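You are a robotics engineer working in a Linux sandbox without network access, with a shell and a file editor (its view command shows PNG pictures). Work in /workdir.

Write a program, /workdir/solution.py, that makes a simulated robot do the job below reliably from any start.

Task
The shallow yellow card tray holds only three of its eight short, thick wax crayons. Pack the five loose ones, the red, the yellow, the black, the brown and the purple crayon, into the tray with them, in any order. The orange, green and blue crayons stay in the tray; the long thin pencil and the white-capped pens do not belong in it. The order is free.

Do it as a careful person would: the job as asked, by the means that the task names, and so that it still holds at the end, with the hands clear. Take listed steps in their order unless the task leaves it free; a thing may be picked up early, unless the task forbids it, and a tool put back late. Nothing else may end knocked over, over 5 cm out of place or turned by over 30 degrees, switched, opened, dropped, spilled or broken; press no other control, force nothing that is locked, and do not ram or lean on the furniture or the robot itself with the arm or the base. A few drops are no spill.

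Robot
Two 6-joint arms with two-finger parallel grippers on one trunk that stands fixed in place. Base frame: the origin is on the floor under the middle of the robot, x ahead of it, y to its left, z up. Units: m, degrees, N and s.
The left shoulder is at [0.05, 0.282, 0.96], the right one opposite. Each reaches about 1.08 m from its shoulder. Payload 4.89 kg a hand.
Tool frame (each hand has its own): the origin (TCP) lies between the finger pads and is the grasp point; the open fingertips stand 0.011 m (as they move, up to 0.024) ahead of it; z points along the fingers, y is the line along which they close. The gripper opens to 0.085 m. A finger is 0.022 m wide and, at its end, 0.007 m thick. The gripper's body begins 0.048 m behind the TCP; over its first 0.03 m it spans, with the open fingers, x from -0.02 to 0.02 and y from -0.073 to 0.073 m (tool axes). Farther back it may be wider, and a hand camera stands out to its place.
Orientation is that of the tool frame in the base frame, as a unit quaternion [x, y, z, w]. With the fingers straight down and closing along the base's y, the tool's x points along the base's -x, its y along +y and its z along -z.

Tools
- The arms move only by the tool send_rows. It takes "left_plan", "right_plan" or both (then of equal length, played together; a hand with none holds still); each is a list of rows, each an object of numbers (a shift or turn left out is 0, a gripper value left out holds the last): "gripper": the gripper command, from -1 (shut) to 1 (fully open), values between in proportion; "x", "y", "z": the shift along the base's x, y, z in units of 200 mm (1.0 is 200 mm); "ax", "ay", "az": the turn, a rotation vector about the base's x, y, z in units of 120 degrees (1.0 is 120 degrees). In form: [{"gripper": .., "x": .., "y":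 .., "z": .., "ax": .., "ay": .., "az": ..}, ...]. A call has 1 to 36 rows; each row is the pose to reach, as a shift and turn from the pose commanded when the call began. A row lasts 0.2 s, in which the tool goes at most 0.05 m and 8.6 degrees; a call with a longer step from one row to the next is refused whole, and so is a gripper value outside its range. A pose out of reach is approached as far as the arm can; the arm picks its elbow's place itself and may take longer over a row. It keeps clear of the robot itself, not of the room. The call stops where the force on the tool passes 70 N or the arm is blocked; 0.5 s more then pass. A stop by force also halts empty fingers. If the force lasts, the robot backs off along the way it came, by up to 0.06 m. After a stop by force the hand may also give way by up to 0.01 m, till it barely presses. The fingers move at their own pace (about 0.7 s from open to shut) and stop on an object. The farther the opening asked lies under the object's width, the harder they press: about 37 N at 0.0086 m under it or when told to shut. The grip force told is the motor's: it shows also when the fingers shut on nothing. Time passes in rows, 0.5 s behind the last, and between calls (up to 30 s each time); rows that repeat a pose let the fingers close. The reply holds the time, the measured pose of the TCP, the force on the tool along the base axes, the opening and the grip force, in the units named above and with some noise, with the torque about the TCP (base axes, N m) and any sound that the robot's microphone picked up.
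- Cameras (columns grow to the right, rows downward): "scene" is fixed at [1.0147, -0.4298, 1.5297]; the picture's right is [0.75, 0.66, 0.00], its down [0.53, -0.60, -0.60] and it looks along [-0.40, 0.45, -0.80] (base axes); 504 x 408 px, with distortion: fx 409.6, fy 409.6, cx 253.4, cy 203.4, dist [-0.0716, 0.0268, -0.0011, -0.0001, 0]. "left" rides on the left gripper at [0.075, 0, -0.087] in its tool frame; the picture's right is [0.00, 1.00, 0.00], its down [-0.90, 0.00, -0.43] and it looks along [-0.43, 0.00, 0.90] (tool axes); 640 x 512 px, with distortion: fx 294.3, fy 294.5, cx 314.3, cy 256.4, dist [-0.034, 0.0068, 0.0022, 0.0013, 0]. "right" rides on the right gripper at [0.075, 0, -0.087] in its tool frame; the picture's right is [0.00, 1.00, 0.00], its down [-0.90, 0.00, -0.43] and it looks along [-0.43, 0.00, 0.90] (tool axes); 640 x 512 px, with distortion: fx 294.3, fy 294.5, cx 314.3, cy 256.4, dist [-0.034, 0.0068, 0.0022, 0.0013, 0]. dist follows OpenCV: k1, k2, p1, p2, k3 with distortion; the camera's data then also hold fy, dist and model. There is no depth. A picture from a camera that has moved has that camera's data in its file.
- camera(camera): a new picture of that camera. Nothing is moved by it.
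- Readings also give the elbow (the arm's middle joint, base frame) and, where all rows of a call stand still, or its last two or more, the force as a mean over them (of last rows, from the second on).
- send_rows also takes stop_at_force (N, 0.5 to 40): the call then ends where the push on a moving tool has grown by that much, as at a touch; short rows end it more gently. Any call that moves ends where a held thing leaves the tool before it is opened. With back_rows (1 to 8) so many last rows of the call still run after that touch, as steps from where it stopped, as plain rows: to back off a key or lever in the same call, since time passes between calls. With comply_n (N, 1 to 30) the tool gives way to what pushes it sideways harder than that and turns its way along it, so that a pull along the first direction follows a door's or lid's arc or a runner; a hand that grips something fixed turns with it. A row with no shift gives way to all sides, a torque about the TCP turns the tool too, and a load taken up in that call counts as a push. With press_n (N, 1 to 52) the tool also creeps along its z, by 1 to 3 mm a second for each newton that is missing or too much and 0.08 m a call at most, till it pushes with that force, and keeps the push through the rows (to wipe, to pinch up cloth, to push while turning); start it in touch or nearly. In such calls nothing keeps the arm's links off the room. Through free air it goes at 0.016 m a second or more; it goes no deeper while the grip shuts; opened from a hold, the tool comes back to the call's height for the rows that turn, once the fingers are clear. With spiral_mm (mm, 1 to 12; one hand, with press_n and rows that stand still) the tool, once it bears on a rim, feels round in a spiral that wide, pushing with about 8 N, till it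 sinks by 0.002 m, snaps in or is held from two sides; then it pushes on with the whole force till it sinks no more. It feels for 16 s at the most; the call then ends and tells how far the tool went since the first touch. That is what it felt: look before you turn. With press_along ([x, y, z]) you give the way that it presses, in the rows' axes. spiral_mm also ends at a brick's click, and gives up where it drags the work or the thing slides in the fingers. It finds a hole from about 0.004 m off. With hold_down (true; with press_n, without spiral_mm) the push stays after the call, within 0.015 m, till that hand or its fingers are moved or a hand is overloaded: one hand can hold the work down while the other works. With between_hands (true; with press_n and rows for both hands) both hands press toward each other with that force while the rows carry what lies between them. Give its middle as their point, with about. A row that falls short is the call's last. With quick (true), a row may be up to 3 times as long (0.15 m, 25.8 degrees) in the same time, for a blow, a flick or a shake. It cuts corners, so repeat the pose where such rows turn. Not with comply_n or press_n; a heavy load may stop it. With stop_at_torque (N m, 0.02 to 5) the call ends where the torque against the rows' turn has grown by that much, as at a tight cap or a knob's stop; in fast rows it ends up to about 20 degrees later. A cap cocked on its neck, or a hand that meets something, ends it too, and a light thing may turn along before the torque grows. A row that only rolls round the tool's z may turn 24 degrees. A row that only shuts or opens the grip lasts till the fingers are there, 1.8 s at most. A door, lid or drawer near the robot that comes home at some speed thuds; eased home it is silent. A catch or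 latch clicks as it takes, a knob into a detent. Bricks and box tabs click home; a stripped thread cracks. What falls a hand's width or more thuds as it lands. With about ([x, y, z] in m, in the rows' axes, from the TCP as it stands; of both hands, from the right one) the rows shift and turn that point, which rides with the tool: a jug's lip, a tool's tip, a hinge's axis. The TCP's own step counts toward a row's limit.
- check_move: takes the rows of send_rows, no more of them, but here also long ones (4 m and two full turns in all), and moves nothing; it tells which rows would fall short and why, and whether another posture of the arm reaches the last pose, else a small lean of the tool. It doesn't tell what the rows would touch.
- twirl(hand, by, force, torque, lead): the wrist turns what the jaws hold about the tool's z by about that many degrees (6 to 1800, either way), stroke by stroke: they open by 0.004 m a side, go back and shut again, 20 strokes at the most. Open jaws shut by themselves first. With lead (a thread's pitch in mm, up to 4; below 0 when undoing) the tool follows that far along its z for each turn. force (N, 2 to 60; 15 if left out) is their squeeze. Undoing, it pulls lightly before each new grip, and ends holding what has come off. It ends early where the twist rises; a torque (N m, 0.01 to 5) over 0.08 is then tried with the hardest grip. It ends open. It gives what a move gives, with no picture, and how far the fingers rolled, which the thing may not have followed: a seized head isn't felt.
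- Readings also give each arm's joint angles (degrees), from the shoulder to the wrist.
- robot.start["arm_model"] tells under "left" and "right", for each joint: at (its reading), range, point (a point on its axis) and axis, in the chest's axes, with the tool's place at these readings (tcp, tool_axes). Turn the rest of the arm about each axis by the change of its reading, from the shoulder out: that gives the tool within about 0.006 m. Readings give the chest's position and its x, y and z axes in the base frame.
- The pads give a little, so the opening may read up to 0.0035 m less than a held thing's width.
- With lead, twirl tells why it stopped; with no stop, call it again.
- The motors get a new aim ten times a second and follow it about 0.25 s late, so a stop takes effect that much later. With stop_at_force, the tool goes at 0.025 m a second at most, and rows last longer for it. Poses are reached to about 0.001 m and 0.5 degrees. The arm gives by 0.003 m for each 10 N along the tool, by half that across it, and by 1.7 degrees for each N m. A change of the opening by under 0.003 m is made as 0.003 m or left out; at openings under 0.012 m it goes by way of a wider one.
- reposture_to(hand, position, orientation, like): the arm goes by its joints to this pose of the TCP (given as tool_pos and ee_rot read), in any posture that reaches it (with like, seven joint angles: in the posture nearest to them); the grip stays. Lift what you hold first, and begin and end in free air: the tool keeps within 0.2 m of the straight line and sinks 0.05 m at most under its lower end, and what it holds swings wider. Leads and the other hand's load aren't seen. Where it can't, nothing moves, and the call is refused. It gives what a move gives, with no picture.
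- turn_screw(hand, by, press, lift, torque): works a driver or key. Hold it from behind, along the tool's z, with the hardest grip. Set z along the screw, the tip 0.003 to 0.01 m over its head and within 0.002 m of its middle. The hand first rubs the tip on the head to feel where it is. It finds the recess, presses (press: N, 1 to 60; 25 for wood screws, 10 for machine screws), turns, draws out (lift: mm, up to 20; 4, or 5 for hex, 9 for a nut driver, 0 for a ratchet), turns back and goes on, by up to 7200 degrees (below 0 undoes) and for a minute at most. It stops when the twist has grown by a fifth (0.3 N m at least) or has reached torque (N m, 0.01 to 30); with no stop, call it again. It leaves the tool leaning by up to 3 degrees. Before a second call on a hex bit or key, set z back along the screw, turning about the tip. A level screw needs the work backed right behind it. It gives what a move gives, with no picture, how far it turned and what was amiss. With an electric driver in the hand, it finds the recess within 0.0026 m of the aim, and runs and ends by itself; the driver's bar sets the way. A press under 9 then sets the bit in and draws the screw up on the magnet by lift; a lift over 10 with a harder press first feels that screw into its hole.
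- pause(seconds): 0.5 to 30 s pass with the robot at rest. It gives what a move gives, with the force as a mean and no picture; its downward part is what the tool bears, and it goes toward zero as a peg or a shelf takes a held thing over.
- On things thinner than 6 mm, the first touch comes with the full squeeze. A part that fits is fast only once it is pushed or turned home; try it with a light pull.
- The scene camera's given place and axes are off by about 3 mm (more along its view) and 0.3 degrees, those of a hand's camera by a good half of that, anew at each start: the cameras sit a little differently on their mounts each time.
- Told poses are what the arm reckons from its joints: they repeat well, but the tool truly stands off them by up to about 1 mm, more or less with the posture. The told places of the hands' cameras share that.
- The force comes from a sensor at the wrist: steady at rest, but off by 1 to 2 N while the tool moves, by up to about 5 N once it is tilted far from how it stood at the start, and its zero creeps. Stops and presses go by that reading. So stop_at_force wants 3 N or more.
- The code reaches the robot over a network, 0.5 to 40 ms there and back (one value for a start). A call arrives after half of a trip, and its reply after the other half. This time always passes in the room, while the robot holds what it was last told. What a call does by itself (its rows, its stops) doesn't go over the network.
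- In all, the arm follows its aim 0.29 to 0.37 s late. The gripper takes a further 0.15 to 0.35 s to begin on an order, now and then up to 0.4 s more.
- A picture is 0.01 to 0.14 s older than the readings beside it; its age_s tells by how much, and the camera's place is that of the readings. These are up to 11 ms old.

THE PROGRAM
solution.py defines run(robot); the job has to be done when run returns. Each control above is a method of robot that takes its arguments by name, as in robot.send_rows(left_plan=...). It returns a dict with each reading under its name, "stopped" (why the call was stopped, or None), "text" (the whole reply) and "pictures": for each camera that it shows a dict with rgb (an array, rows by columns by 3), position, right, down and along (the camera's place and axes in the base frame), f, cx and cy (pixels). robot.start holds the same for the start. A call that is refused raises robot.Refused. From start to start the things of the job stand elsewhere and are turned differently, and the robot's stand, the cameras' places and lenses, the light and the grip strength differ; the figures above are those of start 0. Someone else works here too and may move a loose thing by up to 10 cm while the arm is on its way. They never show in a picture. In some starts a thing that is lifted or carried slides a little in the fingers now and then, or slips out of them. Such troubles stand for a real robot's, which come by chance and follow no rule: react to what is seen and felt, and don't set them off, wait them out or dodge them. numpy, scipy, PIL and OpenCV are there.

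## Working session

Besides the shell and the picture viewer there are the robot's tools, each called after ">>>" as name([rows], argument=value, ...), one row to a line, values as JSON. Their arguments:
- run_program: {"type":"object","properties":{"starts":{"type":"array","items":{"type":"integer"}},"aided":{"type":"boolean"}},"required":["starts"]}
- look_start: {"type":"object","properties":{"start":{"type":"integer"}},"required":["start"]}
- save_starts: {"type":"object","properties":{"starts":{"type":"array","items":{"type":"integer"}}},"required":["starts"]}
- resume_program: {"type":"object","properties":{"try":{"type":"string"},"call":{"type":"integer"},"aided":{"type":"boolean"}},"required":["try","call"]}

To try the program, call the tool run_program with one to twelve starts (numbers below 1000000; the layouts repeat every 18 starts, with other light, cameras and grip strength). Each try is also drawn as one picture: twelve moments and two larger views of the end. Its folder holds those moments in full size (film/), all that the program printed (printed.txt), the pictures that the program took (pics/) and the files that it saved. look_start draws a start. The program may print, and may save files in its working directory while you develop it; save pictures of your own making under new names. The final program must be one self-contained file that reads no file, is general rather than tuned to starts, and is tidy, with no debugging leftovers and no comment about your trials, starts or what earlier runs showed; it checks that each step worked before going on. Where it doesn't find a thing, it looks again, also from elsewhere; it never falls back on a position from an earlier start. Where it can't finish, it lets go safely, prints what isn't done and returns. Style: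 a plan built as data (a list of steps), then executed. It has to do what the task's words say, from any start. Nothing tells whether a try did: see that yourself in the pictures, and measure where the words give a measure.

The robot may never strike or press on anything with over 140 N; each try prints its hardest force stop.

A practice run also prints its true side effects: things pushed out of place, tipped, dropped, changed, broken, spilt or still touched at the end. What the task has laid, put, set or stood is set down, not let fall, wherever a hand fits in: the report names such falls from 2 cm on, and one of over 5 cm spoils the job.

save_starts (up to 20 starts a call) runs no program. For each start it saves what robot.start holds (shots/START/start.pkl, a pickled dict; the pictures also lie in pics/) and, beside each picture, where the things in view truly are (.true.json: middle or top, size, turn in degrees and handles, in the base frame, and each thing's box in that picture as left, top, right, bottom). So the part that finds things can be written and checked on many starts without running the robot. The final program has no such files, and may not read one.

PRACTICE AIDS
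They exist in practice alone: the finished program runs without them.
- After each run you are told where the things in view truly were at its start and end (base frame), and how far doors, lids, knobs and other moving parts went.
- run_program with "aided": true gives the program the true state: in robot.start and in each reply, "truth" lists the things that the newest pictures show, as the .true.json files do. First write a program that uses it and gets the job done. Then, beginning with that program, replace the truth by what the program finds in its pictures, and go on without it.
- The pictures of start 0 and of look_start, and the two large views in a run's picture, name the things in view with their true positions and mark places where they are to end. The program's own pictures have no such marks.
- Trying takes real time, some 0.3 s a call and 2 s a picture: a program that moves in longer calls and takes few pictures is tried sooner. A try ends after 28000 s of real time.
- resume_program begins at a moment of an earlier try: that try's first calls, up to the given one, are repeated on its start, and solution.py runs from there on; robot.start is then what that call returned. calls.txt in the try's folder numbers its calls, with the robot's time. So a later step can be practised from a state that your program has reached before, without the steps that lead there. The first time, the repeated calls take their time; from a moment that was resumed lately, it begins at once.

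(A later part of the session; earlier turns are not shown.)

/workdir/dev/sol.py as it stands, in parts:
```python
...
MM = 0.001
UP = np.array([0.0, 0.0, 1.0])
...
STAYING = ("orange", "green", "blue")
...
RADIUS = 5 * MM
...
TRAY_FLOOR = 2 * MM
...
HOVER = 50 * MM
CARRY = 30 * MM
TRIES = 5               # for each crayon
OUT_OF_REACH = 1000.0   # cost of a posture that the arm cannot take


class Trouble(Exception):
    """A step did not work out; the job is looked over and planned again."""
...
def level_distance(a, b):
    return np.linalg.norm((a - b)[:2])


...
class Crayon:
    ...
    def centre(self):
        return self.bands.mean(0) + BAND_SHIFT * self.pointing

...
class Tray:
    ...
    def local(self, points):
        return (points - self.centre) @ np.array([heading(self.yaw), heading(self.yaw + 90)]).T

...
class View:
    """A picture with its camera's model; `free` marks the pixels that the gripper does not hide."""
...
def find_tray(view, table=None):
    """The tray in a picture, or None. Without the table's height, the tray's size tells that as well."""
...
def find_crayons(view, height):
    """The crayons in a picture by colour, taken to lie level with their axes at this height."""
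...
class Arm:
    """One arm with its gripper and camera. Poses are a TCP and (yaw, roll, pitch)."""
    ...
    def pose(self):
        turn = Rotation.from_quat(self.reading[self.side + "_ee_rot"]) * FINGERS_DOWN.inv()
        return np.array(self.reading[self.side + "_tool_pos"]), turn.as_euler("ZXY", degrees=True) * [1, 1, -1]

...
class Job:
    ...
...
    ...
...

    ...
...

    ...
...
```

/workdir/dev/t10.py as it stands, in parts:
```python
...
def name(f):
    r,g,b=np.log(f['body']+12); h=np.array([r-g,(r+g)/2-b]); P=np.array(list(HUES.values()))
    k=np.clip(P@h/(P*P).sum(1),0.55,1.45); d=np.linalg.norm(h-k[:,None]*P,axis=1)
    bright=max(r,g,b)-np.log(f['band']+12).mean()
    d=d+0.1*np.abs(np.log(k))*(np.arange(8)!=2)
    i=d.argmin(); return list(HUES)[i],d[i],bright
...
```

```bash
        view.eye += orient(angles).apply([0, self.camera_shift, 0])
        view.hide_gripper(tcp, orient(angles), self.width)
        return view


# ---------------------------------------------------------------- the job

class Job:
    """What is known of the table, and the steps that work on it."""

    def __init__(self, robot):
        self.robot = robot
        self.arms = [Arm(robot, "left"), Arm(robot, "right")]
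        self.arm = self.arms[0]   # the one at work
        self.tray = None
        self.table_felt = False
        self.seen = {}            # colour: the crayon as last seen
        self.row = {}             # colour: (u, slant) of those that lie crosswise on the tray's floor
        self.berths = []          # (point, yaw) of bare places on the table, where crayons have lain
        self.lay_angles = None    # of the hand that holds a crayon, when it comes to lay it
        self.in_hand = None       # that crayon's centre and pointing direction in the tool's frame
        self.tries = Counter()

    @property
    def table(self):
        return self.tray.centre[2]

    def on_table(self, point):
        return np.array([point[0], point[1], self.table])

    # -- getting about

    def rise(self, arm):
        missing = self.table + HOVER - arm.tip_height if self.tray else 0
        if missing > 5 * MM:
            arm.shift(UP * missing, step=15 * MM)

    def park(self, arm):
        if level_distance(arm.goal[0], arm.home) > 20 * MM:
            self.rise(arm)
            arm.move(arm.home, (0, 0, 0), OPEN, step=40 * MM)

    def travel(self, arm, tcp, angles, width):
        """Bring an empty hand to a pose over the table, with the other one out of the way."""
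        self.park(self.arms[arm is self.arms[0]])
        self.arm = arm
        self.rise(arm)
        arm.move(tcp, angles, width, step=40 * MM)

    def look_from(self, point, height, arm=None):
        """A picture from over a point, or from as near as the arm reaches."""
        arm = arm or min(self.arms, key=lambda arm: level_distance(arm.shoulder, point))
        tcp = point + UP * height
        while arm.bend(tcp, -UP) < 25 and level_distance(tcp, arm.shoulder) > 0.5:
            tcp = tcp + unit((arm.shoulder - tcp) * [1, 1, 0]) * 5 * MM
        self.travel(arm, tcp, (0, 0, 0), OPEN)
        return arm.look()

    # -- finding things

    def tray_sightings(self):
        yield find_tray(View(self.robot.camera(camera="scene")["pictures"]["scene"]))
        for x, y in ((0.75, 0.0), (0.75, 0.3), (0.75, -0.3), (0.9, 0.15), (0.9, -0.15), (0.55, 0.0)):
            yield find_tray(self.look_from(np.array([x, y, self.arm.home[2]]), 0))

    def locate_tray(self):
        """Find the tray from afar, then close in on it; its size in the pictures gives the table's height."""
        for tray in self.tray_sightings():
            for height in (0.2, 0.1):
                if tray:
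                    view = self.look_from(tray.centre, height)
                    tray = find_tray(view, self.table if self.table_felt else None)
            if tray:
                crayons = find_crayons(view, tray.centre[2] + TRAY_FLOOR + RADIUS)
                places = [tray.local(crayons[colour].centre)[0] for colour in STAYING if colour in crayons]
                if places:
                    tray.yaw += 180 * (np.mean(places) > 0)
                    self.tray = tray
                    self.take_stock(tray, crayons)
                    return
        raise Trouble("the tray is nowhere to be seen")

    def note(self, crayons):
        """Remember where crayons lie; only a clear sighting tells that one has gone elsewhere."""
        for colour, crayon in crayons.items():
            before = self.seen.get(colour)
            if before is None or crayon.quality > 0.25 or level_distance(before.centre, crayon.centre) < 15 * MM:
                self.seen[colour] = crayon

    def search(self, colours, near):
        """Look over the table from one place after another, nearest first, till these crayons are found."""
        offsets = [(0, -0.17), (0, 0.17), (-0.1, 0), (0.1, 0), (0, -0.36), (0, 0.36), (0.14, -0.2), (0.14, 0.2),
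                   (-0.14, -0.25), (-0.14, 0.25)]
        points = [self.tray.centre + [x, y, 0] for x, y in offsets]
        if near is not None:
            points = [self.on_table(near)] + sorted(points, key=lambda point: level_distance(point, near))
        for point in points:
            if all(colour in self.seen for colour in colours):
                break
            self.note(find_crayons(self.look_from(point, 0.17), self.table + RADIUS))
        self.berths += [(self.on_table(c.centre), c.yaw) for c in self.seen.values() if not self.at_tray(c)]

    def survey(self):
        self.search([colour for colour in HUES if colour not in self.row], None)

    def at_tray(self, crayon):
        return self.tray.beyond(crayon.axis, TRAY_OUTER).min() < 0

    def take_stock(self, tray, crayons):
        """Note which crayons lie crosswise on the tray's floor. One that is hidden keeps its place in the row."""
        self.note(crayons)
        self.row = {colour: place for colour, place in self.row.items() if colour not in crayons}
        inside = [c for c in crayons.values() if tray.beyond(c.bands, TRAY_INNER).max() < 0]
        for crayon in sorted(inside, key=lambda c: c.gap):
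            tips = (1, -1) if abs(crayon.tip) < 0.2 else (1,)
            centres = [tray.local(crayon.bands.mean(0) + tip * BAND_SHIFT * crayon.pointing) for tip in tips]
            u, v = min(centres, key=lambda centre: abs(centre[1]))
            slant = abs(wrap(crayon.yaw - tray.yaw - 90, 180))
            on_rim = abs(v) + HALF_LENGTH * np.cos(np.radians(slant)) > TRAY_INNER[1] + 2.5 * MM
            raised = crayon.gap > np.median([c.gap for c in inside]) + 1.3 * MM
            on_others = raised and any(abs(u - other) < 8 * MM for other, _ in self.row.values())
            if slant < 20 and not on_rim and not on_others:
                self.row[crayon.colour] = (u, slant)

    def inspect(self):
        """Look into the tray, from more places if a crayon that should be there does not show; tell which showed."""
        showed = set()
        for offset in ((0, 0, 0), (0.04, 0, 0.02), (-0.03, 0.03, 0.02)):
            view = self.look_from(self.tray.centre + offset, 0.1, self.arm)
            tray = find_tray(view, self.table)
            if tray is None or tray.cover < 0.6:
                self.locate_tray()
                continue
            tray = tray.turned_like(self.tray)
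            if not tray.matches(self.tray, 7 * MM, 3):
                self.tray = tray
            crayons = find_crayons(view, self.table + TRAY_FLOOR + RADIUS)
            self.take_stock(tray, crayons)
            showed |= set(crayons)
            if showed >= set(self.row):
                break
        return showed

    # -- making room

    def widest_gap(self):
        """The widest bare stretch of the tray's floor: its two ends in u and the number of crayons beyond each."""
        spans = sorted((u, RADIUS + 14 * MM * np.tan(np.radians(slant))) for u, slant in self.row.values())
        starts = [-TRAY_INNER[0]] + [u + half for u, half in spans]
        ends = [u - half for u, half in spans] + [TRAY_INNER[0]]
        index = int(np.argmax(np.subtract(ends, starts)))
        return starts[index], ends[index], index, len(spans) - index

    def lane(self):
        """The u at which the next crayon is laid, and whether the fingers can reach the floor there."""
        start, end, _, _ = self.widest_gap()
        return min(start + FINGER_ROOM, (start + end) / 2), end - start > 2 * FINGER_ROOM - 3 * MM

    def make_room(self):
        """Close up the crayons on either side of the widest gap."""
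        for way in (-1, 1, -1):
            start, end, before, after = self.widest_gap()
            face, count = (start, before) if way < 0 else (end, after)
            closed = way * (TRAY_INNER[0] - count * ROW_PITCH + MM)
            if count and way * (closed - face) > 5 * MM and end - start > 2 * PAD_HALF + 3 * MM:
                entry = face - way * min(PAD_HALF + 5 * MM, (end - start) / 2)
                self.nudge(entry, closed - way * (PAD_HALF + 0.5 * MM))
                self.inspect()

    def nudge(self, entry, stop):
        """Set the fingers down in the tray and draw them along its floor, the pads' side edges ahead."""
        leans = range(-24, 25, 2)
        first, last = self.tray.floor_at(entry), self.tray.floor_at(stop)

        def choice(arm):
            farther = max(first, last, key=lambda point: level_distance(point, arm.shoulder))
            cost, angles = arm.posture(farther, self.tray.yaw, leans, leans)
            return cost + 8 * (arm is not self.arm), arm, angles

        cost, arm, angles = min(map(choice, self.arms), key=lambda option: option[0])
        if cost >= OUT_OF_REACH:
            return
        self.travel(arm, tcp_over(first + UP * CARRY, angles, RELEASE), angles, RELEASE)
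        if arm.feel_down(first[2]) < 3 * MM:
            arm.shift(UP * 0.7 * MM)
            arm.shift(last - first, step=2 * MM, feel=True)
            arm.shift(unit(first - last) * 3 * MM)
        self.rise(arm)

    # -- moving a crayon

    def clearance(self, points, but):
        """The least distance from these points to the tray's walls and to any crayon but one."""
        walls = np.abs(self.tray.beyond(points, (TRAY_OUTER + TRAY_INNER) / 2)).min() - 2 * MM
        others = [np.linalg.norm((crayon.axis - points[:, None])[..., :2], axis=-1).min() - RADIUS
                  for colour, crayon in self.seen.items() if colour != but]
        return min([walls] + others)

    def grip_place(self, crayon):
        """Where along a crayon, and how far open, the fingers find room on both sides: (offset, opening)."""
        across = np.cross(UP, crayon.along)

        def merit(option):
            offset, opening = option
            fingers = np.array([crayon.centre + (offset + s) * crayon.pointing + side * (opening / 2 + t) * across
                                for s in (-PAD_HALF, 0, PAD_HALF) for t in (MM, PAD_THICK + MM) for side in (-1, 1)])
            return min(self.clearance(fingers, crayon.colour), 3 * MM) - abs(offset) / 20 + opening / 10

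        return max(((offset * MM, opening * MM) for offset in (0, -10, 10, -20, 20, -30) for opening in (24, 19, 15)),
                   key=merit)

    def free_berth(self, colour, near):
        """(point, yaw) of the nearest bare place on the table where a crayon can be put aside."""
        def room(berth):
            point, yaw = berth
            axis = point + np.linspace(-HALF_LENGTH, HALF_LENGTH, 9)[:, None] * heading(yaw)
            return min(self.clearance(axis, colour), 30 * MM) - level_distance(point, near) / 100

        if not self.berths:
            raise Trouble("no bare place on the table is known")
        return max(self.berths, key=room)

    def route(self, crayon, point, yaw):
        """(cost, arm, angles to pick, angles to lay); both have one pitch, so that the crayon stays level."""
        options = []
        for arm in self.arms:
            far_side = (crayon.centre[1] > self.tray.centre[1]) != (arm.side == "left")
            for pitch in range(-30, 31, 5):
                pick = arm.posture(self.on_table(crayon.centre), crayon.yaw, (-5, 0, 5), [pitch])
                lay = arm.posture(point, yaw, range(-30, 31, 3), [pitch])
                options.append((pick[0] + lay[0] + 3 * far_side, arm, pick[1], lay[1]))
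        return min(options, key=lambda option: option[0])

    def route_to_tray(self, crayon, ahead=0):
        return self.route(crayon, self.tray.floor_at(self.lane()[0] + ahead * ROW_PITCH), self.tray.yaw + 90)

    def awkward(self, colour):
        """Whether a crayon has to be put on bare table before it can be taken well enough to fit the tray."""
        crayon = self.seen.get(colour)
        return crayon is not None and (self.at_tray(crayon) or abs(self.grip_place(crayon)[0]) > 12 * MM
                                       or self.route_to_tray(crayon)[0] >= OUT_OF_REACH)

    def aim(self, colour, aside):
        """Hover over a crayon till a picture shows it right under the fingers; tell where and how wide to grip."""
        last_place = None
        for _ in range(6):
            self.search([colour], last_place)
            if colour not in self.seen:
                raise Trouble(f"the {colour} crayon is nowhere to be seen")
            before = self.seen[colour]
            if not aside and self.awkward(colour):
                raise Trouble(f"the {colour} crayon lies awkwardly")
            cost, arm, angles, self.lay_angles = (self.route(before, *self.free_berth(colour, before.centre))
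                                                  if aside else self.route_to_tray(before))
            if cost >= OUT_OF_REACH:
                raise Trouble(f"the {colour} crayon is out of reach")
            last_place = self.on_table(before.centre)
            self.travel(arm, tcp_over(last_place + UP * HOVER, angles, STRADDLE), angles, STRADDLE)
            crayons = find_crayons(arm.look(), self.table + RADIUS)
            del self.seen[colour]
            self.note(crayons)
            now = self.seen.get(colour)
            if now and level_distance(now.centre, before.centre) < 8 * MM and abs(now.along @ before.along) > 0.996:
                return now, angles + [wrap(now.yaw - angles[0], 180), 0, 0]
        raise Trouble(f"the {colour} crayon does not show where it should")

    def pick(self, colour, aside=False):
        crayon, angles = self.aim(colour, aside)
        offset, opening = self.grip_place(crayon)
        arm, point = self.arm, self.on_table(crayon.centre + offset * crayon.pointing)
        arm.move(tcp_over(point + UP * CARRY, angles, opening), angles, opening, step=12 * MM)
        touch = arm.feel_down(self.table)
        if not aside:
            if touch > (3 * MM if self.table_felt else 6 * MM):
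                raise Trouble(f"something is in the fingers' way at the {colour} crayon")
            self.tray.centre[2] += touch
            self.table_felt = True
        arm.set_width(GRIP)
        if not arm.holding:
            raise Trouble(f"the fingers missed the {colour} crayon")
        tcp, angles = arm.pose()
        centre = self.on_table(crayon.centre) + UP * RADIUS
        self.in_hand = orient(angles).inv().apply([centre - tcp, crayon.pointing]) * [1, 0, 1]
        arm.shift(UP * (CARRY + TRAY_FLOOR), step=12 * MM)
        self.check_grip(colour)

    def check_grip(self, colour):
        if not self.arm.holding:
            raise Trouble(f"the {colour} crayon has slipped out of the fingers")

    def carry(self, point, angles):
        """Turn the held crayon where it is, if the arm reaches that far, and bring it low over a point."""
        arm = self.arm
        tcp = point + UP * (RADIUS + CARRY) - orient(angles).apply(self.in_hand[0])
        here = np.array([*arm.goal[0][:2], tcp[2]])
        if abs(angles[0] - arm.goal[1][0]) > 20 and arm.bend(here, orient(angles).apply([0, 0, 1])) > 20:
            arm.move(here, angles)
        arm.move(tcp, angles)

    def measure_hold(self, view, colour):
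        """See where the crayon sits in the fingers. It also shows how far the camera is off to the side."""
        arm = self.arm
        tcp, angles = arm.pose()
        turn, ahead = orient(angles), heading(angles[0])
        centre, pointing = turn.apply(self.in_hand)
        held = fit_crayon(view, tcp + centre - BAND_SHIFT * pointing, ahead, reach=14)
        stretch = held.gap - BAND_GAP if held.contrast[1] > 0.15 else 0
        if held.contrast[0] < 0.12 or not -3 * MM < stretch < 5 * MM:
            raise Trouble(f"the {colour} crayon has slid in the fingers")
        # A crayon that sits higher in the fingers looks longer and farther from the camera.
        middle = held.bands[0] + ahead * (BAND_GAP / 2 - stretch)
        sideways = turn.inv().apply(middle - tcp)[1]
        arm.camera_shift -= sideways
        view.eye -= turn.apply([0, sideways, 0])
        self.in_hand[0] = turn.inv().apply(middle + BAND_SHIFT * pointing - tcp) * [1, 0, 1]

    def lay(self, colour):
        """Bring the held crayon over its lane, line it up by eye, and set it on the tray's floor."""
        arm, angles = self.arm, self.lay_angles
        u, roomy = self.lane()
        self.carry(self.tray.floor_at(u), angles)
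        for _ in range(4):
            self.check_grip(colour)
            view = arm.look()
            self.measure_hold(view, colour)
            tray = find_tray(view, self.table)
            if tray is None or not tray.matches(self.tray, 30 * MM, 15):
                raise Trouble("the tray is not where it was")
            lined_up = tray.matches(self.tray, 8 * MM, 3)
            self.tray = tray.turned_like(self.tray)
            angles = angles + [wrap(self.tray.yaw + 90 - angles[0], 180), 0, 0]
            self.carry(self.tray.floor_at(u), angles)
            if lined_up:
                touch = arm.feel_down(self.table + TRAY_FLOOR)
                self.check_grip(colour)
                if touch < (6 * MM if roomy else TRAY_RIM):
                    arm.let_go()
                    del self.seen[colour]
                    return
                u += 2 * MM
                self.carry(self.tray.floor_at(u), angles)
        raise Trouble(f"the {colour} crayon does not go into the tray")

    def put_aside(self, colour):
        """Set the held crayon down on bare table."""
        arm = self.arm
        tcp, (yaw, _, pitch) = arm.pose()
        point, berth_yaw = self.free_berth(colour, tcp)
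        cost, angles = arm.posture(point, berth_yaw, range(-30, 31, 3), [pitch])
        arm.shift(UP * max(0, self.table + CARRY - arm.tip_height), step=12 * MM)
        if cost < OUT_OF_REACH:
            arm.move(tcp_over(point + UP * CARRY, angles, RELEASE), angles)
        arm.feel_down(self.table)
        self.check_grip(colour)
        arm.let_go()
        self.seen.pop(colour, None)
        self.search([colour], arm.pose()[0])

    # -- checking

    def check_packed(self, colour):
        self.inspect()
        if colour not in self.row:
            raise Trouble(f"the {colour} crayon does not lie in the row")

    def check_all(self):
        for colour in set(self.row) - self.inspect():
            del self.row[colour]
            self.seen.pop(colour, None)
        if self.to_do():
            raise Trouble("not all crayons lie in the tray")

    def recover(self, colour):
        """After trouble: free the hand and see how things stand."""
        arm = self.arm
        if arm.holding and self.in_hand is not None:
            self.put_aside(colour)
        where = arm.pose()[0]
        if arm.width < RELEASE - 2 * MM:
            arm.let_go()
        self.inspect()
        if colour is not None and colour not in self.row:
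            self.seen.pop(colour, None)
            self.search([colour], where)

    def withdraw(self):
        """Set down whatever is still held, and take both hands clear."""
        if self.arm.holding and self.tray:
            self.arm.feel_down(self.table)
            self.arm.let_go()
        for arm in self.arms:
            self.park(arm)

    # -- planning

    def to_do(self):
        return [colour for colour in HUES if colour not in self.row and self.tries[colour] < TRIES]

    def order(self):
        """Those at the tray first; then one side after the other, nearest first, so none is carried over another."""
        known = [self.seen[colour] for colour in self.to_do() if colour in self.seen]
        known.sort(key=lambda crayon: (self.tries[crayon.colour] > 1, level_distance(crayon.centre, self.tray.centre)))
        first = [c for c in known if self.at_tray(c)]
        left, right = ([c for c in known if not self.at_tray(c) and (c.centre[1] > self.tray.centre[1]) == side]
                       for side in (True, False))
        rest = min(left + right, right + left,
                   key=lambda crayons: sum(self.route_to_tray(c, k)[0] ** 2 for k, c in enumerate(crayons)))
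        return [c.colour for c in first + rest] + [colour for colour in self.to_do() if colour not in self.seen]


def build_plan(job):
    """The steps that remain, each as (the crayon that it serves, what to call, its arguments)."""
    if job.tray is None:
        return [(None, job.locate_tray, ()), (None, job.survey, ())]
    plan = []
    for colour in job.order():
        if job.awkward(colour):
            plan += [(colour, job.pick, (colour, True)), (colour, job.put_aside, (colour,)), (colour, job.inspect, ())]
        plan += [(colour, job.make_room, ()), (colour, job.pick, (colour,)), (colour, job.lay, (colour,)),
                 (colour, job.check_packed, (colour,))]
    return plan + [(None, job.check_all, ())]


def execute(job, plan):
    """Carry out the steps in turn. Where one fails, tell why and return the steps that recover from it."""
    for colour, action, arguments in plan:
        try:
            action(*arguments)
        except (Trouble, job.robot.Refused) as trouble:
            print(f"{action.__name__}: {trouble}")
            job.tries[colour] += 1
            return [(colour, job.recover, (colour,))] if job.tray else []
    return []


def run(robot):
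    job = Job(robot)
    plan = build_plan(job)
    while plan and max(job.tries.values(), default=0) <= TRIES and job.tries[None] < TRIES:
        plan = execute(job, plan)
        if not plan and job.tray and job.to_do():
            plan = build_plan(job)
    execute(job, [(None, job.withdraw, ())])
    missing = [colour for colour in LOOSE + STAYING if colour not in job.row]
    print(f"Not done; not seen to lie in the tray: {', '.join(missing)}." if missing else "All eight crayons lie in the tray.")
E
cat > t13.py <<'E'
from data import *
from sol import *
import time,collections
from multiprocessing import Pool
cv2.setNumThreads(1)
L=logs()+shots()
def mk(e):
    c=e['cam']; st=e['state']; v=View(e['pic'])
    if c!='scene': v.hide_gripper(np.array(st[c+'_tool_pos']),Rotation.from_quat(st[c+'_ee_rot']),st[c+'_width'])
    return v
def work(n):
    e=L[n]; v=mk(e); o=[o for o in e['truth'] if o['name']=='crayon tray inside']; out=dict(id=e['id'],tag=e['tag']+e['cam'][0]*(e['cam']=='scene'))
    if o:
        o=o[0]; f=find_tray(v); out['free']=None if f is None else np.r_[(f.centre-o['top']+[0,0,.002])*1000,wrap(f.yaw-o['yaw'],180),f.cover]
    if e['tag']=='tray':
        t=find_tray(v,0.76).turned_like(Tray(0,o['yaw'])); C=find_crayons(v,0.767); j=Job.__new__(Job); j.row={}; j.seen={}; j.take_stock(t,C)
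        T=Tray(np.array(o['top']),o['yaw']); U=sorted(T.local(np.array(c['centre']))[0] for c in e['truth'] if c['name']=='wax crayon' and T.beyond(np.array(c['centre']),TRAY_INNER)<0)
        u=sorted(x[0] for x in j.row.values()); out['n']=(len(U),len(u),[c for c in C if c not in j.row and t.beyond(C[c].centre,TRAY_INNER)<0],[c for c in HUES if c not in C])
        if len(U)==len(u): out['du']=np.subtract(u,U)*1000; g=np.array([C[c].gap for c in j.row]); out['dg']=(g-np.median(g))*1000; out['q']=[C[c].quality for c in j.row]
    return out
if __name__=='__main__':
    np.set_printoptions(suppress=True,precision=2,linewidth=170)
    R=Pool(2).map(work,[n for n,e in enumerate(L) if e['tag'] in('survey','tray','start')])
    for tag in('starts','start','survey','tray'):
        A=[r['free'] for r in R if r['tag']==tag and 'free' in r]; B=np.array([a for a in A if a is not None]); print(tag,len(A),len(B)); print(np.percentile(B,[0,5,50,95,100],axis=0))
    print([(r['id'],r['n']) for r in R if 'n' in r and r['n'][0]!=r['n'][1]])
    for k in('du','dg','q'): print(k,np.percentile(np.concatenate([r[k] for r in R if k in r]),[0,1,5,50,95,99,100]))
E
time python t13.py
```

```text
starts 18 17
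[[ -12.39 -121.01  -33.28   -1.12    0.47]
 [ -10.52  -29.72  -29.36   -0.81    0.53]
 [  -4.21    3.22  -16.69    0.      0.99]
 [   1.49   22.27   25.23   18.73    1.  ]
 [   5.77   23.02  117.79   89.79    1.  ]]
start 36 21
[[ -46.97  -88.51 -134.68  -89.86    0.49]
 [ -30.42  -85.05  -12.78  -89.39    0.49]
 [   2.29    1.14   -4.56   -0.16    0.71]
 [  15.64   11.57   62.53    1.44    1.  ]
 [  63.32  113.17   77.31   89.62    1.  ]]
survey 44 44
[[ -3.7   -5.21 -90.3  -89.91   0.58]
 [ -3.13  -1.17  -5.51  -0.54   0.59]
 [ -0.71   1.3   -0.61   0.01   0.78]
 [  2.1    3.78   2.26   0.46   0.9 ]
 [  2.35  59.79   3.44   0.59   0.96]]
tray 110 110
[[-3.4  -2.89 -4.23 -0.54  0.82]
 [-2.58 -1.51 -2.55 -0.47  0.85]
 [-0.39  0.89  0.56  0.06  0.99]
 [ 2.06  3.52  2.74  0.5   1.  ]
 [ 2.86  4.27  3.74  0.66  1.  ]]
[('004_start6:13', (5, 4, [], ['black'])), ('004_start9:25', (7, 6, [], ['red', 'orange'])), ('004_start9:31', (8, 7, [], ['orange'])), ('005_start2:30', (8, 7, [], ['orange'])), ('005_start27:30', (8, 7, [], ['orange']))]
du [-8.15 -2.5  -1.74 -0.11  1.15  1.66  2.56]
dg [-0.85 -0.23 -0.11  0.    0.1   0.16  1.05]
q [0.19 0.23 0.32 0.48 0.51 0.52 0.52]
real	0m52.056s
user	1m24.608s
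sys	0m2.722s
```

```bash
cd /workdir/dev; python - <<'E'
s=open('sol.py').read()
a=s.index("    def tray_sightings(self):"); b=s.index("    def note(self, crayons):")
s=s[:a]+'''    def tray_sightings(self):
        yield find_tray(View(self.robot.camera(camera="scene")["pictures"]["scene"]))
        for x, y in ((0.75, 0.0), (0.75, 0.3), (0.75, -0.3), (0.9, 0.15), (0.9, -0.15), (0.55, 0.0)):
            yield find_tray(self.look_from(np.array([x, y, self.arm.home[2]])))

    def close_in(self, tray):
        """Look at a sighted tray from high up till all of it shows, and only then from near: (tray, view)."""
        table = self.table if self.table_felt else None
        for _ in range(3):
            if tray is None:
                break
            tray = find_tray(self.look_from(np.array([*tray.centre[:2], self.arm.home[2]])), table)
            if tray and tray.cover > 0.8:
                view = self.look_from(tray.centre + UP * TRAY_VIEW)
                return find_tray(view, table), view
        return None, None

    def locate_tray(self):
        """Find the tray and its filled end; its size in the pictures gives the table's height."""
        for sighting in self.tray_sightings():
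            tray, view = self.close_in(sighting)
            crayons = find_crayons(view, tray.centre[2] + TRAY_FLOOR + RADIUS) if tray else {}
            places = [tray.local(crayons[colour].centre)[0] for colour in STAYING if colour in crayons]
            if places:
                tray.yaw += 180 * (np.mean(places) > 0)
                self.tray = tray
                self.take_stock(tray, crayons)
                return
        raise Trouble("the tray is nowhere to be seen")

'''+s[b:]
s=s.replace('''    def look_from(self, point, height, arm=None):
        """A picture from over a point, or from as near as the arm reaches."""
        arm = arm or min(self.arms, key=lambda arm: level_distance(arm.shoulder, point))
        tcp = point + UP * height
''','''    def look_from(self, tcp, arm=None):
        """A picture with the hand at this place, or as near to it as the arm reaches."""
        arm = arm or min(self.arms, key=lambda arm: level_distance(arm.shoulder, tcp))
''')
s=s.replace("self.look_from(point, 0.17)","self.look_from(point + UP * TABLE_VIEW)").replace("self.look_from(self.tray.centre + offset, 0.1, self.arm)","self.look_from(self.tray.centre + UP * TRAY_VIEW + offset, self.arm)")
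s=s.replace("CARRY = 30 * MM\n","CARRY = 30 * MM\nTRAY_VIEW = 0.10        # the TCP's height for a look into the tray\nTABLE_VIEW = 0.17       # and for a look over the table\n")
open('sol.py','w').write(s)
E
cat > hook.py <<'E'


# ---- development trace
import functools as _ft, time as _time
_f = open('trace.txt', 'w'); _S = {'pic': 0, 'call': 0}
def _log(*a): _f.write(' '.join(map(str, a)) + '\n'); _f.flush()
def _r(x, k=1000, n=1): return np.round(np.asarray(x, float) * k, n).tolist()
_move = Arm.move
def _tmove(s, tcp=None, angles=None, width=None, step=30 * MM, feel=False):
    want = s.goal[0] if tcp is None else tcp
    try: return _move(s, tcp, angles, width, step, feel)
    finally:
        r = s.reading; h = s.side; _S['call'] += 1; p, a = s.pose()
        extra = [k + ':' + str(v) for k, v in r.items() if 'sound' in k or 'hear' in k]
        _log('     ', _S['call'], h[0], r['t'], _r(p), _r(a, 1, 0), 'err', _r(p - want), 'F', r[h + '_wrist_force'], 'w', r[h + '_width'], r[h + '_grip_force'], 'elb', r[h + '_joint angles'][3], 'feel' * feel, (r['stopped'] or '')[:90], *extra)
Arm.move = _tmove
def _wrap(cls, name, show):
    f = getattr(cls, name)
    @_ft.wraps(f)
    def g(s, *a, **k):
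        if show is None: _log(name.upper(), *[x for x in a if isinstance(x, (str, bool))])
        try: out = f(s, *a, **k)
        except Trouble as t:
            _log('  TROUBLE', name, t); raise
        if show: _log('  ', name, show(s, a, out))
        return out
    setattr(cls, name, g)
for _n in ('locate_tray', 'survey', 'make_room', 'pick', 'lay', 'put_aside', 'check_packed', 'check_all', 'recover', 'withdraw'): _wrap(Job, _n, None)
def _cnt(s, a, o): _S['call'] += 1; _S['pic'] += 1; return (_S['call'], s.side)
_wrap(Arm, 'look', _cnt)
_wrap(Arm, 'feel_down', lambda s, a, o: _r(o))
_wrap(Job, 'take_stock', lambda s, a, o: (_r(a[0].centre), _r(a[0].yaw, 1), round(a[0].cover, 2), [(c, _r(u), _r(k, 1)) for c, (u, k) in sorted(s.row.items(), key=lambda x: x[1])], 'v', [_r(a[0].local(a[1][c].centre)[1]) for c in s.row if c in a[1]]))
_wrap(Job, 'note', lambda s, a, o: [(c, _r(x.centre[:2], 1000, 0), round(x.yaw), round(float(x.quality), 2), round(float(x.tip), 2), _r(x.gap)) for c, x in a[0].items() if c not in s.row or x.quality < 0.25])
_wrap(Job, 'measure_hold', lambda s, a, o: (_r(s.in_hand[0]), 'shift', _r(s.arm.camera_shift)))
_wrap(Job, 'nudge', lambda s, a, o: _r(a))
_wrap(Job, 'order', lambda s, a, o: o)
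_fit = fit_crayon
def fit_crayon(view, middle, along, reach=7):
    c = _fit(view, middle, along, reach)
    if reach != 7: _log('   held gap', _r(c.gap), 'contrast', _r(c.contrast, 1, 2), 'tip', round(float(c.tip), 2), c.colour, 'moved', _r((c.bands.mean(0) - middle) @ along))
    return c
E
cat > build.sh <<'E'
#!/bin/sh
cd /workdir/dev; cat sol.py hook.py $1 > ../solution.py
E
chmod +x build.sh; ./build.sh
```

```text
(no output)
```

>>> run_program(starts=[100,101,102])

```text
start 100: the program ran to its end; ended at 264 s after 166 calls; force stops 0; side effects: none; picture: runs/006_start100/film.png
truly, at the start (base frame, m): wax crayon middle [0.8, 0.25, 0.765], turned -90.0 degrees; crayon tray inside top [0.877, 0.053, 0.762], turned 75.0 degrees; wax crayon middle [0.8, 0.18, 0.765], turned -90.0 degrees; wax crayon middle [0.8, -0.08, 0.765], turned -90.0 degrees; wax crayon middle [0.8, -0.15, 0.765], turned -90.0 degrees; wax crayon middle [0.8, -0.22, 0.765], turned -90.0 degrees; crayon tray middle [0.877, 0.053, 0.769], turned 75.0 degrees; wax crayon middle [0.869, 0.02, 0.767], turned 75.0 degrees; wax crayon middle [0.865, 0.008, 0.767], turned -105.0 degrees; wax crayon middle [0.863, -0.003, 0.767], turned 75.0 degrees; compass head middle [0.981, 0.149, 0.765], turned to 11.8 degrees (shut 0.0, open 48.0); left table drawer middle [0.856, 0.36, 0.665], slid to 0.0 (shut 0.0, open 0.3); compass needle leg middle [1.02, 0.146, 0.764], turned to 23.6 degrees (shut 6.0, open 90.0); drawing compass middle [1.013, 0.125, 0.765], turned -90.0 degrees; short pencil middle [1.025, 0.112, 0.765], turned -15.0 degrees
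truly, at the end (base frame, m): wax crayon middle [0.886, 0.085, 0.767], turned -105.0 degrees; crayon tray inside top [0.877, 0.053, 0.762], turned 75.0 degrees; wax crayon middle [0.879, 0.062, 0.767], turned 75.0 degrees; wax crayon middle [0.871, 0.032, 0.767], turned -105.0 degrees; wax crayon middle [0.874, 0.042, 0.767], turned 75.0 degrees; wax crayon middle [0.876, 0.053, 0.767], turned 75.0 degrees
truly, parts that move: compass head turns from 0 (shut) to 48 (open) degrees: 11.8 at the start, 11.8 to 11.8 on the way, 11.8 at the end; left table drawer slides from 0 (shut) to 300 (open) mm: 0 at the start, 0 to 0 on the way, 0 at the end; compass needle leg turns from 6 (shut) to 90 (open) degrees: 23.6 at the start, 23.6 to 23.6 on the way, 23.6 at the end; compass clamp nut turns from 0 (shut) to 180 (open) degrees: 0 at the start, 0 to 0 on the way, 0 at the end; right table drawer slides from 0 (shut) to 300 (open) mm: 0 at the start, 0 to 0 on the way, 0 at the end
All eight crayons lie in the tray.

start 101: the program ran to its end; ended at 261 s after 173 calls; force stops 0; side effects: none; picture: runs/006_start101/film.png
truly, at the start (base frame, m): wax crayon middle [0.75, 0.25, 0.765], turned -90.0 degrees; crayon tray inside top [0.777, 0.039, 0.762], turned -35.0 degrees; wax crayon middle [0.75, 0.18, 0.765], turned -90.0 degrees; wax crayon middle [0.75, -0.08, 0.765], turned -90.0 degrees; wax crayon middle [0.75, -0.15, 0.765], turned -90.0 degrees; wax crayon middle [0.75, -0.22, 0.765], turned -90.0 degrees; wax crayon middle [0.729, 0.072, 0.767], turned -35.0 degrees; wax crayon middle [0.74, 0.066, 0.767], turned 145.0 degrees; wax crayon middle [0.749, 0.058, 0.767], turned -35.0 degrees; crayon tray middle [0.777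, 0.039, 0.769], turned -35.0 degrees; left table drawer middle [0.806, 0.36, 0.665], slid to 0.0 (shut 0.0, open 0.3); compass head middle [0.931, 0.149, 0.765], turned to 11.8 degrees (shut 0.0, open 48.0); compass needle leg middle [0.97, 0.146, 0.764], turned to 23.6 degrees (shut 6.0, open 90.0); drawing compass middle [0.963, 0.125, 0.765], turned -90.0 degrees; drawing sheet middle [0.988, 0.368, 0.76], its own corners [[0.887, 0.519, 0.76], [0.879, 0.222, 0.76], [1.089, 0.217, 0.76], [1.097, 0.513, 0.76]], 100% lying open; short pencil middle [0.975, 0.112, 0.765], turned -15.0 degrees
truly, at the end (base frame, m): wax crayon middle [0.805, 0.019, 0.767], turned -35.0 degrees; crayon tray inside top [0.777, 0.039, 0.762], turned -35.0 degrees; wax crayon middle [0.785, 0.033, 0.767], turned 145.0 degrees; wax crayon middle [0.758, 0.053, 0.767], turned -35.0 degrees; wax crayon middle [0.769, 0.045, 0.767], turned -35.0 degrees; wax crayon middle [0.777, 0.039, 0.767], turned -35.0 degrees; wax crayon middle [0.73, 0.072, 0.767], turned -35.0 degrees; wax crayon middle [0.74, 0.066, 0.767], turned 145.0 degrees
truly, parts that move: left table drawer slides from 0 (shut) to 300 (open) mm: 0 at the start, 0 to 0 on the way, 0 at the end; compass head turns from 0 (shut) to 48 (open) degrees: 11.8 at the start, 11.8 to 11.8 on the way, 11.8 at the end; compass needle leg turns from 6 (shut) to 90 (open) degrees: 23.6 at the start, 23.6 to 23.6 on the way, 23.6 at the end; compass clamp nut turns from 0 (shut) to 180 (open) degrees: 0 at the start, 0 to 0 on the way, 0 at the end; right table drawer slides from 0 (shut) to 300 (open) mm: 0 at the start, 0 to 0 on the way, 0 at the end
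All eight crayons lie in the tray.

start 102: the program ran to its end; ended at 257 s after 168 calls; force stops 0; side effects: none; picture: runs/006_start102/film.png
truly, at the start (base frame, m): wax crayon middle [0.8, 0.25, 0.765], turned -90.0 degrees; crayon tray inside top [0.774, 0.028, 0.762], turned -69.0 degrees; wax crayon middle [0.8, 0.18, 0.765], turned -90.0 degrees; wax crayon middle [0.8, -0.08, 0.765], turned -90.0 degrees; wax crayon middle [0.8, -0.15, 0.765], turned -90.0 degrees; wax crayon middle [0.8, -0.22, 0.765], turned -90.0 degrees; wax crayon middle [0.753, 0.082, 0.767], turned -69.0 degrees; wax crayon middle [0.758, 0.071, 0.767], turned 111.0 degrees; wax crayon middle [0.761, 0.059, 0.767], turned -69.0 degrees
truly, at the end (base frame, m): wax crayon middle [0.769, 0.04, 0.767], turned 111.0 degrees; crayon tray inside top [0.774, 0.028, 0.762], turned -69.0 degrees; wax crayon middle [0.766, 0.049, 0.767], turned -69.0 degrees; wax crayon middle [0.775, 0.027, 0.767], turned -69.0 degrees; wax crayon middle [0.779, 0.017, 0.767], turned -68.0 degrees; wax crayon middle [0.787, -0.005, 0.767], turned -69.0 degrees
truly, parts that move: compass head turns from 0 (shut) to 48 (open) degrees: 11.8 at the start, 11.8 to 11.8 on the way, 11.8 at the end; compass needle leg turns from 6 (shut) to 90 (open) degrees: 23.6 at the start, 23.6 to 23.6 on the way, 23.6 at the end; compass clamp nut turns from 0 (shut) to 180 (open) degrees: 0 at the start, 0 to 0 on the way, 0 at the end; right table drawer slides from 0 (shut) to 300 (open) mm: 0 at the start, 0 to 0 on the way, 0 at the end; silver safety pin point turns from 0 (shut) to 28 (open) degrees: 0 at the start, 0 to 0 on the way, 0 at the end
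All eight crayons lie in the tray.
```

View /workdir/runs/006_start100/film.png

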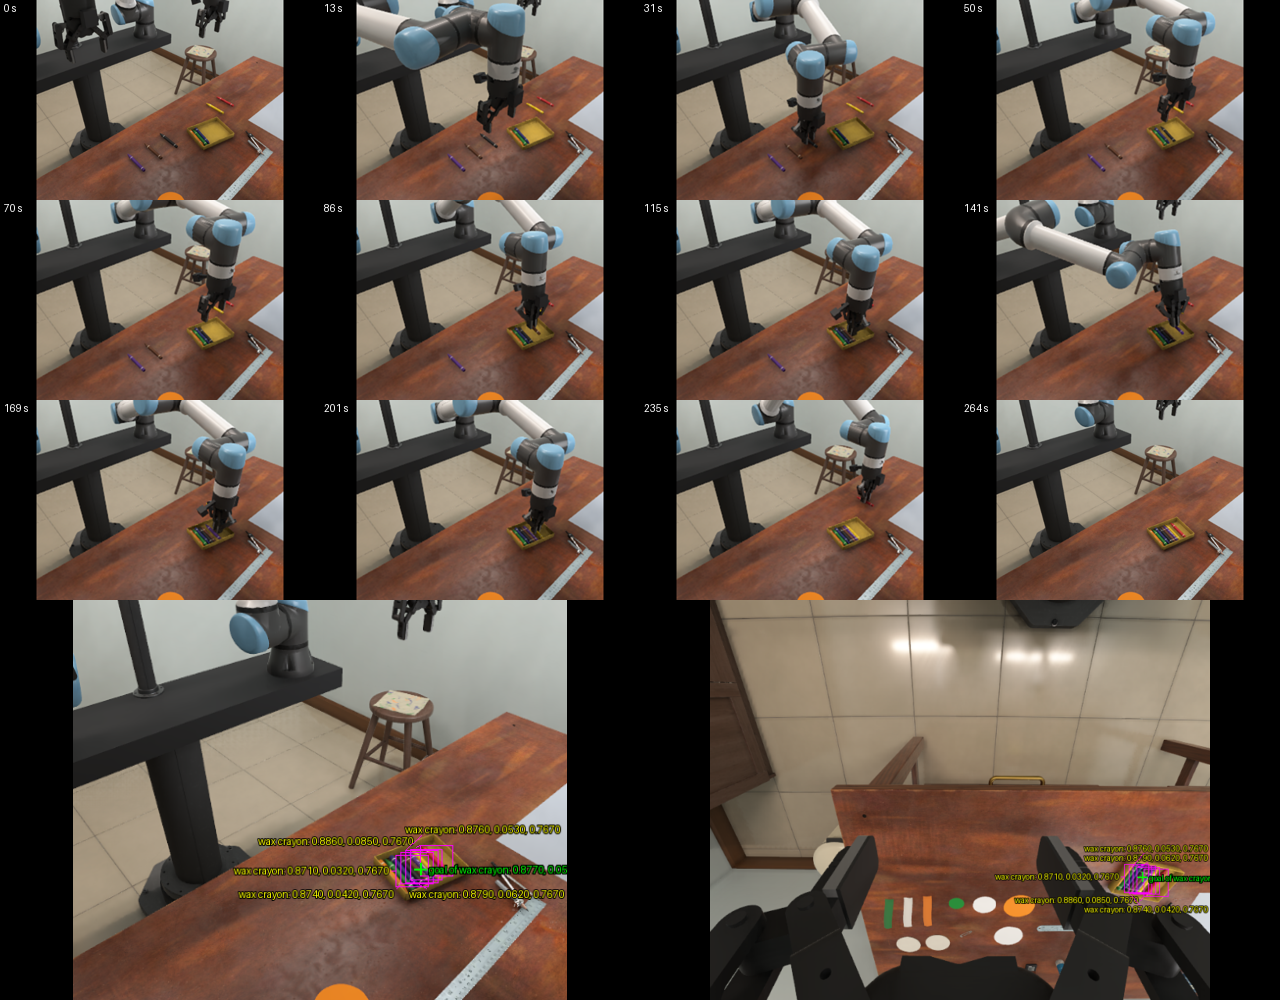

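```bash
cd /workdir/runs; ls 006_start100/pics | head -8; sed -n 1,75p 006_start100/trace.txt | cut -c1-230
```

```text
000_left.json
000_left.png
000_right.json
000_right.png
000_scene.json
000_scene.png
001_scene.json
001_scene.png
LOCATE_TRAY
      1 r 1.8 [550.1, -400.3, 1088.3] [-0.0, 0.0, 0.0] err [0.1, -0.3, -0.5] F [0.0, 0.0, -0.2] w 0.0853 0.0 elb 100.3  
      2 l 3.8 [826.6, 81.7, 1037.8] [0.0, 0.0, 0.0] err [-0.5, -0.0, 0.0] F [-0.4, 0.3, -0.3] w 0.0853 0.0 elb 26.9  
   look (3, 'left')
      4 l 5.6 [874.5, 56.3, 857.5] [-0.0, 0.0, -0.0] err [0.2, 0.1, -0.3] F [-0.1, 0.5, 0.2] w 0.0853 0.0 elb 27.0  
   look (5, 'left')
   note [('blue', [870.0, 21.0], 165, 0.49, -1.24, 53.7), ('green', [866.0, 10.0], 165, 0.49, 1.11, 53.7), ('orange', [864.0, -1.0], 166, 0.46, -1.48, 53.6), ('black', [801.0, -76.0], 0, 0.45, -0.71, 52.9), ('yellow', [801.0, 180.
   take_stock ([878.2, 54.1, 758.1], 75.3, 1.0, [('orange', -57.0, 0.6), ('green', -45.8, 0.0), ('blue', -33.9, 0.2)], 'v', [-0.0, 0.4, -0.1])
SURVEY
      6 l 9.8 [550.1, 399.7, 1037.6] [0.0, -0.0, 0.0] err [0.1, -0.3, -0.2] F [0.1, 0.2, -0.1] w 0.0853 0.1 elb 106.5  
      7 r 13.0 [878.4, -115.6, 927.9] [-0.0, -0.0, -0.0] err [0.2, 0.3, -0.2] F [0.0, 0.2, -0.3] w 0.0853 0.1 elb 28.7  
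   look (8, 'right')
   note [('purple', [799.0, -218.0], 0, 0.46, -1.08, 54.1), ('brown', [799.0, -147.0], 0, 0.4, -0.27, 54.0), ('black', [799.0, -78.0], 0, 0.37, -0.6, 54.1)]
      9 r 17.4 [549.9, -399.7, 1088.5] [-0.0, 0.0, 0.0] err [-0.1, 0.3, -0.3] F [0.0, 0.2, 0.0] w 0.0853 0.1 elb 100.3  
      10 l 20.1 [877.8, 223.7, 928.0] [-0.0, 0.0, -0.0] err [-0.4, -0.4, -0.1] F [-0.3, 0.7, -0.7] w 0.0853 0.0 elb 43.0  
   look (11, 'left')
   note [('red', [802.0, 251.0], 0, 0.48, -0.73, 53.7), ('yellow', [802.0, 181.0], 0, 0.47, -1.51, 53.7)]
   order ['black', 'brown', 'purple', 'yellow', 'red']
MAKE_ROOM
PICK black
      12 l 24.0 [799.1, -77.5, 832.2] [0.0, 0.0, -0.0] err [0.1, 0.1, 0.1] F [-0.1, 0.4, 0.1] w 0.0235 0.1 elb 29.8  
   look (13, 'left')
   note [('purple', [801.0, -219.0], 0, 0.48, -1.33, 53.8), ('black', [801.0, -79.0], 0, 0.41, -0.76, 54.0), ('brown', [801.0, -149.0], 0, 0.37, -0.89, 53.9)]
      14 l 25.8 [801.0, -79.3, 811.9] [0.0, 0.0, -0.0] err [0.1, -0.2, -0.2] F [0.4, 0.3, 0.4] w 0.0235 0.0 elb 29.8  
      15 l 26.7 [801.0, -79.3, 807.6] [0.0, 0.0, -0.0] err [0.1, -0.2, 0.2] F [-0.3, 0.2, 0.6] w 0.0235 0.0 elb 30.1 feel 
      16 l 29.0 [800.9, -79.3, 788.2] [0.0, 0.0, -0.0] err [0.0, -0.2, 0.1] F [-0.2, 0.6, 0.6] w 0.0235 0.1 elb 31.2 feel 
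      17 l 31.3 [801.1, -79.3, 783.5] [0.0, 0.0, -0.0] err [0.2, -0.2, 7.4] F [0.1, 0.5, 1.8] w 0.0235 0.1 elb 31.4 feel stopped in row 9 (left hand): the force on the tool changed by as much as was asked; the c
      18 l 32.2 [800.9, -79.4, 784.5] [0.0, 0.0, -0.0] err [-0.2, -0.1, 0.2] F [0.0, -0.3, 0.3] w 0.0235 0.1 elb 31.3  
   feel_down 1.3
      19 l 33.8 [800.9, -79.4, 784.5] [0.0, 0.0, -0.0] err [-0.2, -0.1, 0.2] F [-0.1, 0.0, 0.5] w 0.0101 26.1 elb 31.3  
      20 l 35.1 [800.5, -79.4, 816.4] [0.0, 0.0, -0.0] err [-0.6, -0.1, 0.1] F [0.1, 0.5, -1.0] w 0.0101 26.2 elb 29.7  
LAY black
      21 l 36.8 [875.2, 44.3, 816.6] [-15.0, -0.0, -0.0] err [-0.2, 0.7, 0.1] F [-0.2, -0.2, -0.7] w 0.0101 26.1 elb 27.1  
   look (22, 'left')
   held gap 53.1 contrast [1.0, 0.62] tip -1.37 black moved -1.1
   measure_hold ([0.1, 0.0, 20.1], 'shift', -1.0)
      23 l 37.9 [875.2, 42.8, 816.4] [-15.0, -0.0, -0.0] err [-0.0, 0.2, -0.1] F [0.2, -0.2, -0.2] w 0.0101 25.7 elb 26.7  
      24 l 38.8 [875.5, 42.9, 810.4] [-15.0, -0.0, -0.0] err [0.3, 0.3, -0.3] F [-0.1, 0.1, 0.6] w 0.0101 26.2 elb 27.1 feel 
      25 l 41.1 [874.7, 43.4, 791.4] [-15.0, -0.0, -0.0] err [-0.5, 0.8, -0.6] F [0.5, 0.4, 0.5] w 0.0101 25.8 elb 28.7 feel 
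      26 l 43.6 [875.1, 43.1, 786.2] [-15.0, -0.0, -0.0] err [-0.1, 0.5, 6.0] F [-0.5, 0.5, 1.3] w 0.0101 26.1 elb 28.9 feel stopped in row 10 (left hand): the force on the tool changed by as much as was asked; the 
      27 l 44.5 [875.1, 43.3, 787.1] [-15.0, -0.0, -0.0] err [0.0, 0.2, 0.1] F [0.1, 0.4, 0.3] w 0.0101 25.8 elb 28.8  
   feel_down 0.6
      28 l 45.7 [875.1, 43.2, 787.1] [-15.0, -0.0, -0.0] err [0.0, 0.1, 0.1] F [-0.1, 0.2, 0.7] w 0.0137 0.0 elb 28.8  
      29 l 47.2 [874.7, 43.2, 809.3] [-15.0, -0.0, -0.0] err [-0.4, 0.1, 0.3] F [0.3, 0.1, -0.3] w 0.0137 0.1 elb 27.6  
CHECK_PACKED black
      30 l 48.3 [875.1, 43.1, 833.7] [-15.0, -0.0, -0.0] err [-0.0, 0.0, 0.4] F [0.0, 0.4, -0.1] w 0.0137 0.1 elb 25.7  
      31 l 50.4 [873.2, 55.1, 859.6] [0.0, -0.0, 0.0] err [-0.1, -0.1, 0.2] F [0.1, 0.2, -0.4] w 0.0848 0.0 elb 28.0  
   look (32, 'left')
   note [('black', [875.0, 44.0], 165, 0.5, 0.84, 53.6), ('yellow', [801.0, 179.0], 0, 0.42, -1.54, 53.1)]
   take_stock ([877.9, 53.4, 759.4], 75.3, 1.0, [('orange', -56.8, 0.8), ('green', -45.7, 0.1), ('blue', -33.9, 0.2), ('black', -10.3, 0.2)], 'v', [-0.0, 0.5, -0.1, 0.7])
MAKE_ROOM
      33 l 54.1 [880.6, 63.3, 815.2] [75.0, 0.0, 0.0] err [-0.0, -0.2, -0.4] F [0.0, 0.5, 0.2] w 0.0137 0.1 elb 29.2  
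      34 l 55.1 [880.5, 63.4, 811.2] [75.0, 0.0, 0.0] err [-0.1, -0.1, 0.2] F [0.3, 0.4, 0.2] w 0.0137 0.1 elb 29.5 feel 
      35 l 57.4 [880.3, 63.2, 791.1] [75.0, 0.0, 0.0] err [-0.3, -0.3, -0.3] F [0.2, 0.5, 0.4] w 0.0137 0.1 elb 30.7 feel 
      36 l 60.0 [880.3, 63.0, 785.9] [75.0, 0.0, 0.0] err [-0.3, -0.5, 6.0] F [0.7, 0.3, 1.3] w 0.0137 0.1 elb 30.9 feel stopped in row 10 (left hand): the force on the tool changed by as much as was asked; the 
      37 l 60.9 [880.3, 63.0, 785.9] [75.0, 0.0, 0.0] err [0.0, 0.0, -0.8] F [0.1, 0.7, 1.1] w 0.0137 0.0 elb 30.9  
   feel_down 0.3
      38 l 61.8 [880.5, 63.0, 786.9] [75.0, 0.0, 0.0] err [0.2, 0.0, -0.5] F [0.1, 0.4, 0.4] w 0.0137 0.0 elb 30.9  
      39 l 64.4 [875.8, 46.8, 787.1] [75.0, 0.0, 0.0] err [-0.1, 0.5, -0.3] F [0.2, 1.1, 0.0] w 0.0137 0.1 elb 29.6 feel 
      40 l 65.3 [877.0, 49.9, 787.3] [75.0, 0.0, 0.0] err [0.3, 0.7, -0.1] F [0.1, 0.4, -0.1] w 0.0137 0.1 elb 29.6  
      41 l 66.8 [876.8, 50.0, 833.1] [75.0, 0.0, 0.0] err [0.1, 0.8, -0.6] F [0.0, 0.7, -0.8] w 0.0137 0.0 elb 26.7  
   nudge [10.8, -6.5]
      42 l 69.7 [873.3, 55.6, 858.6] [0.0, -0.0, 0.0] err [-0.0, 0.4, -0.8] F [0.3, 0.4, -0.8] w 0.0848 0.1 elb 28.1  
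   look (43, 'left')
   note [('yellow', [801.0, 178.0], 0, 0.42, -1.52, 53.1)]
   take_stock ([878.3, 53.0, 759.4], 75.2, 0.99, [('orange', -56.8, 0.9), ('green', -45.7, 0.2), ('blue', -33.7, 0.0), ('black', -22.2, 2.1)], 'v', [-0.0, 0.5, 0.7, -0.1])
PICK brown
      44 l 72.7 [797.1, -148.5, 834.6] [-0.0, -0.0, 10.0] err [0.1, 0.5, -0.4] F [0.4, 1.2, 0.5] w 0.0239 0.1 elb 27.1  
   look (45, 'left')
   note [('purple', [801.0, -219.0], 0, 0.49, -1.34, 53.6), ('brown', [801.0, -150.0], 0, 0.38, -0.82, 53.6), ('blue', [872.0, 23.0], -12, 0.19, 1.21, 55.7)]
      46 l 74.4 [796.5, -149.4, 814.6] [0.0, -0.0, 10.0] err [-0.5, 0.4, -0.4] F [0.0, 0.7, 0.8] w 0.0239 0.1 elb 28.4  
      47 l 75.3 [796.9, -149.0, 810.1] [0.0, -0.0, 10.0] err [-0.1, 0.8, -0.3] F [-0.2, 0.5, 0.3] w 0.0239 0.1 elb 28.7 feel 
      48 l 77.6 [797.0, -148.8, 791.2] [0.0, -0.0, 10.0] err [0.0, 1.0, -0.2] F [0.5, 0.4, 0.5] w 0.0239 0.1 elb 29.5 feel 
      49 l 80.4 [797.1, -149.1, 785.2] [-0.0, 0.0, 10.0] err [0.1, 0.7, 6.0] F [0.3, 1.0, 1.8] w 0.0239 0.1 elb 29.5 feel stopped in row 11 (left hand): the force on the tool changed by as much as was asked; the 
      50 l 81.3 [797.2, -149.1, 785.9] [0.0, -0.0, 10.0] err [0.1, 0.0, -0.1] F [0.1, 0.4, 0.3] w 0.0239 0.0 elb 29.6  
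```

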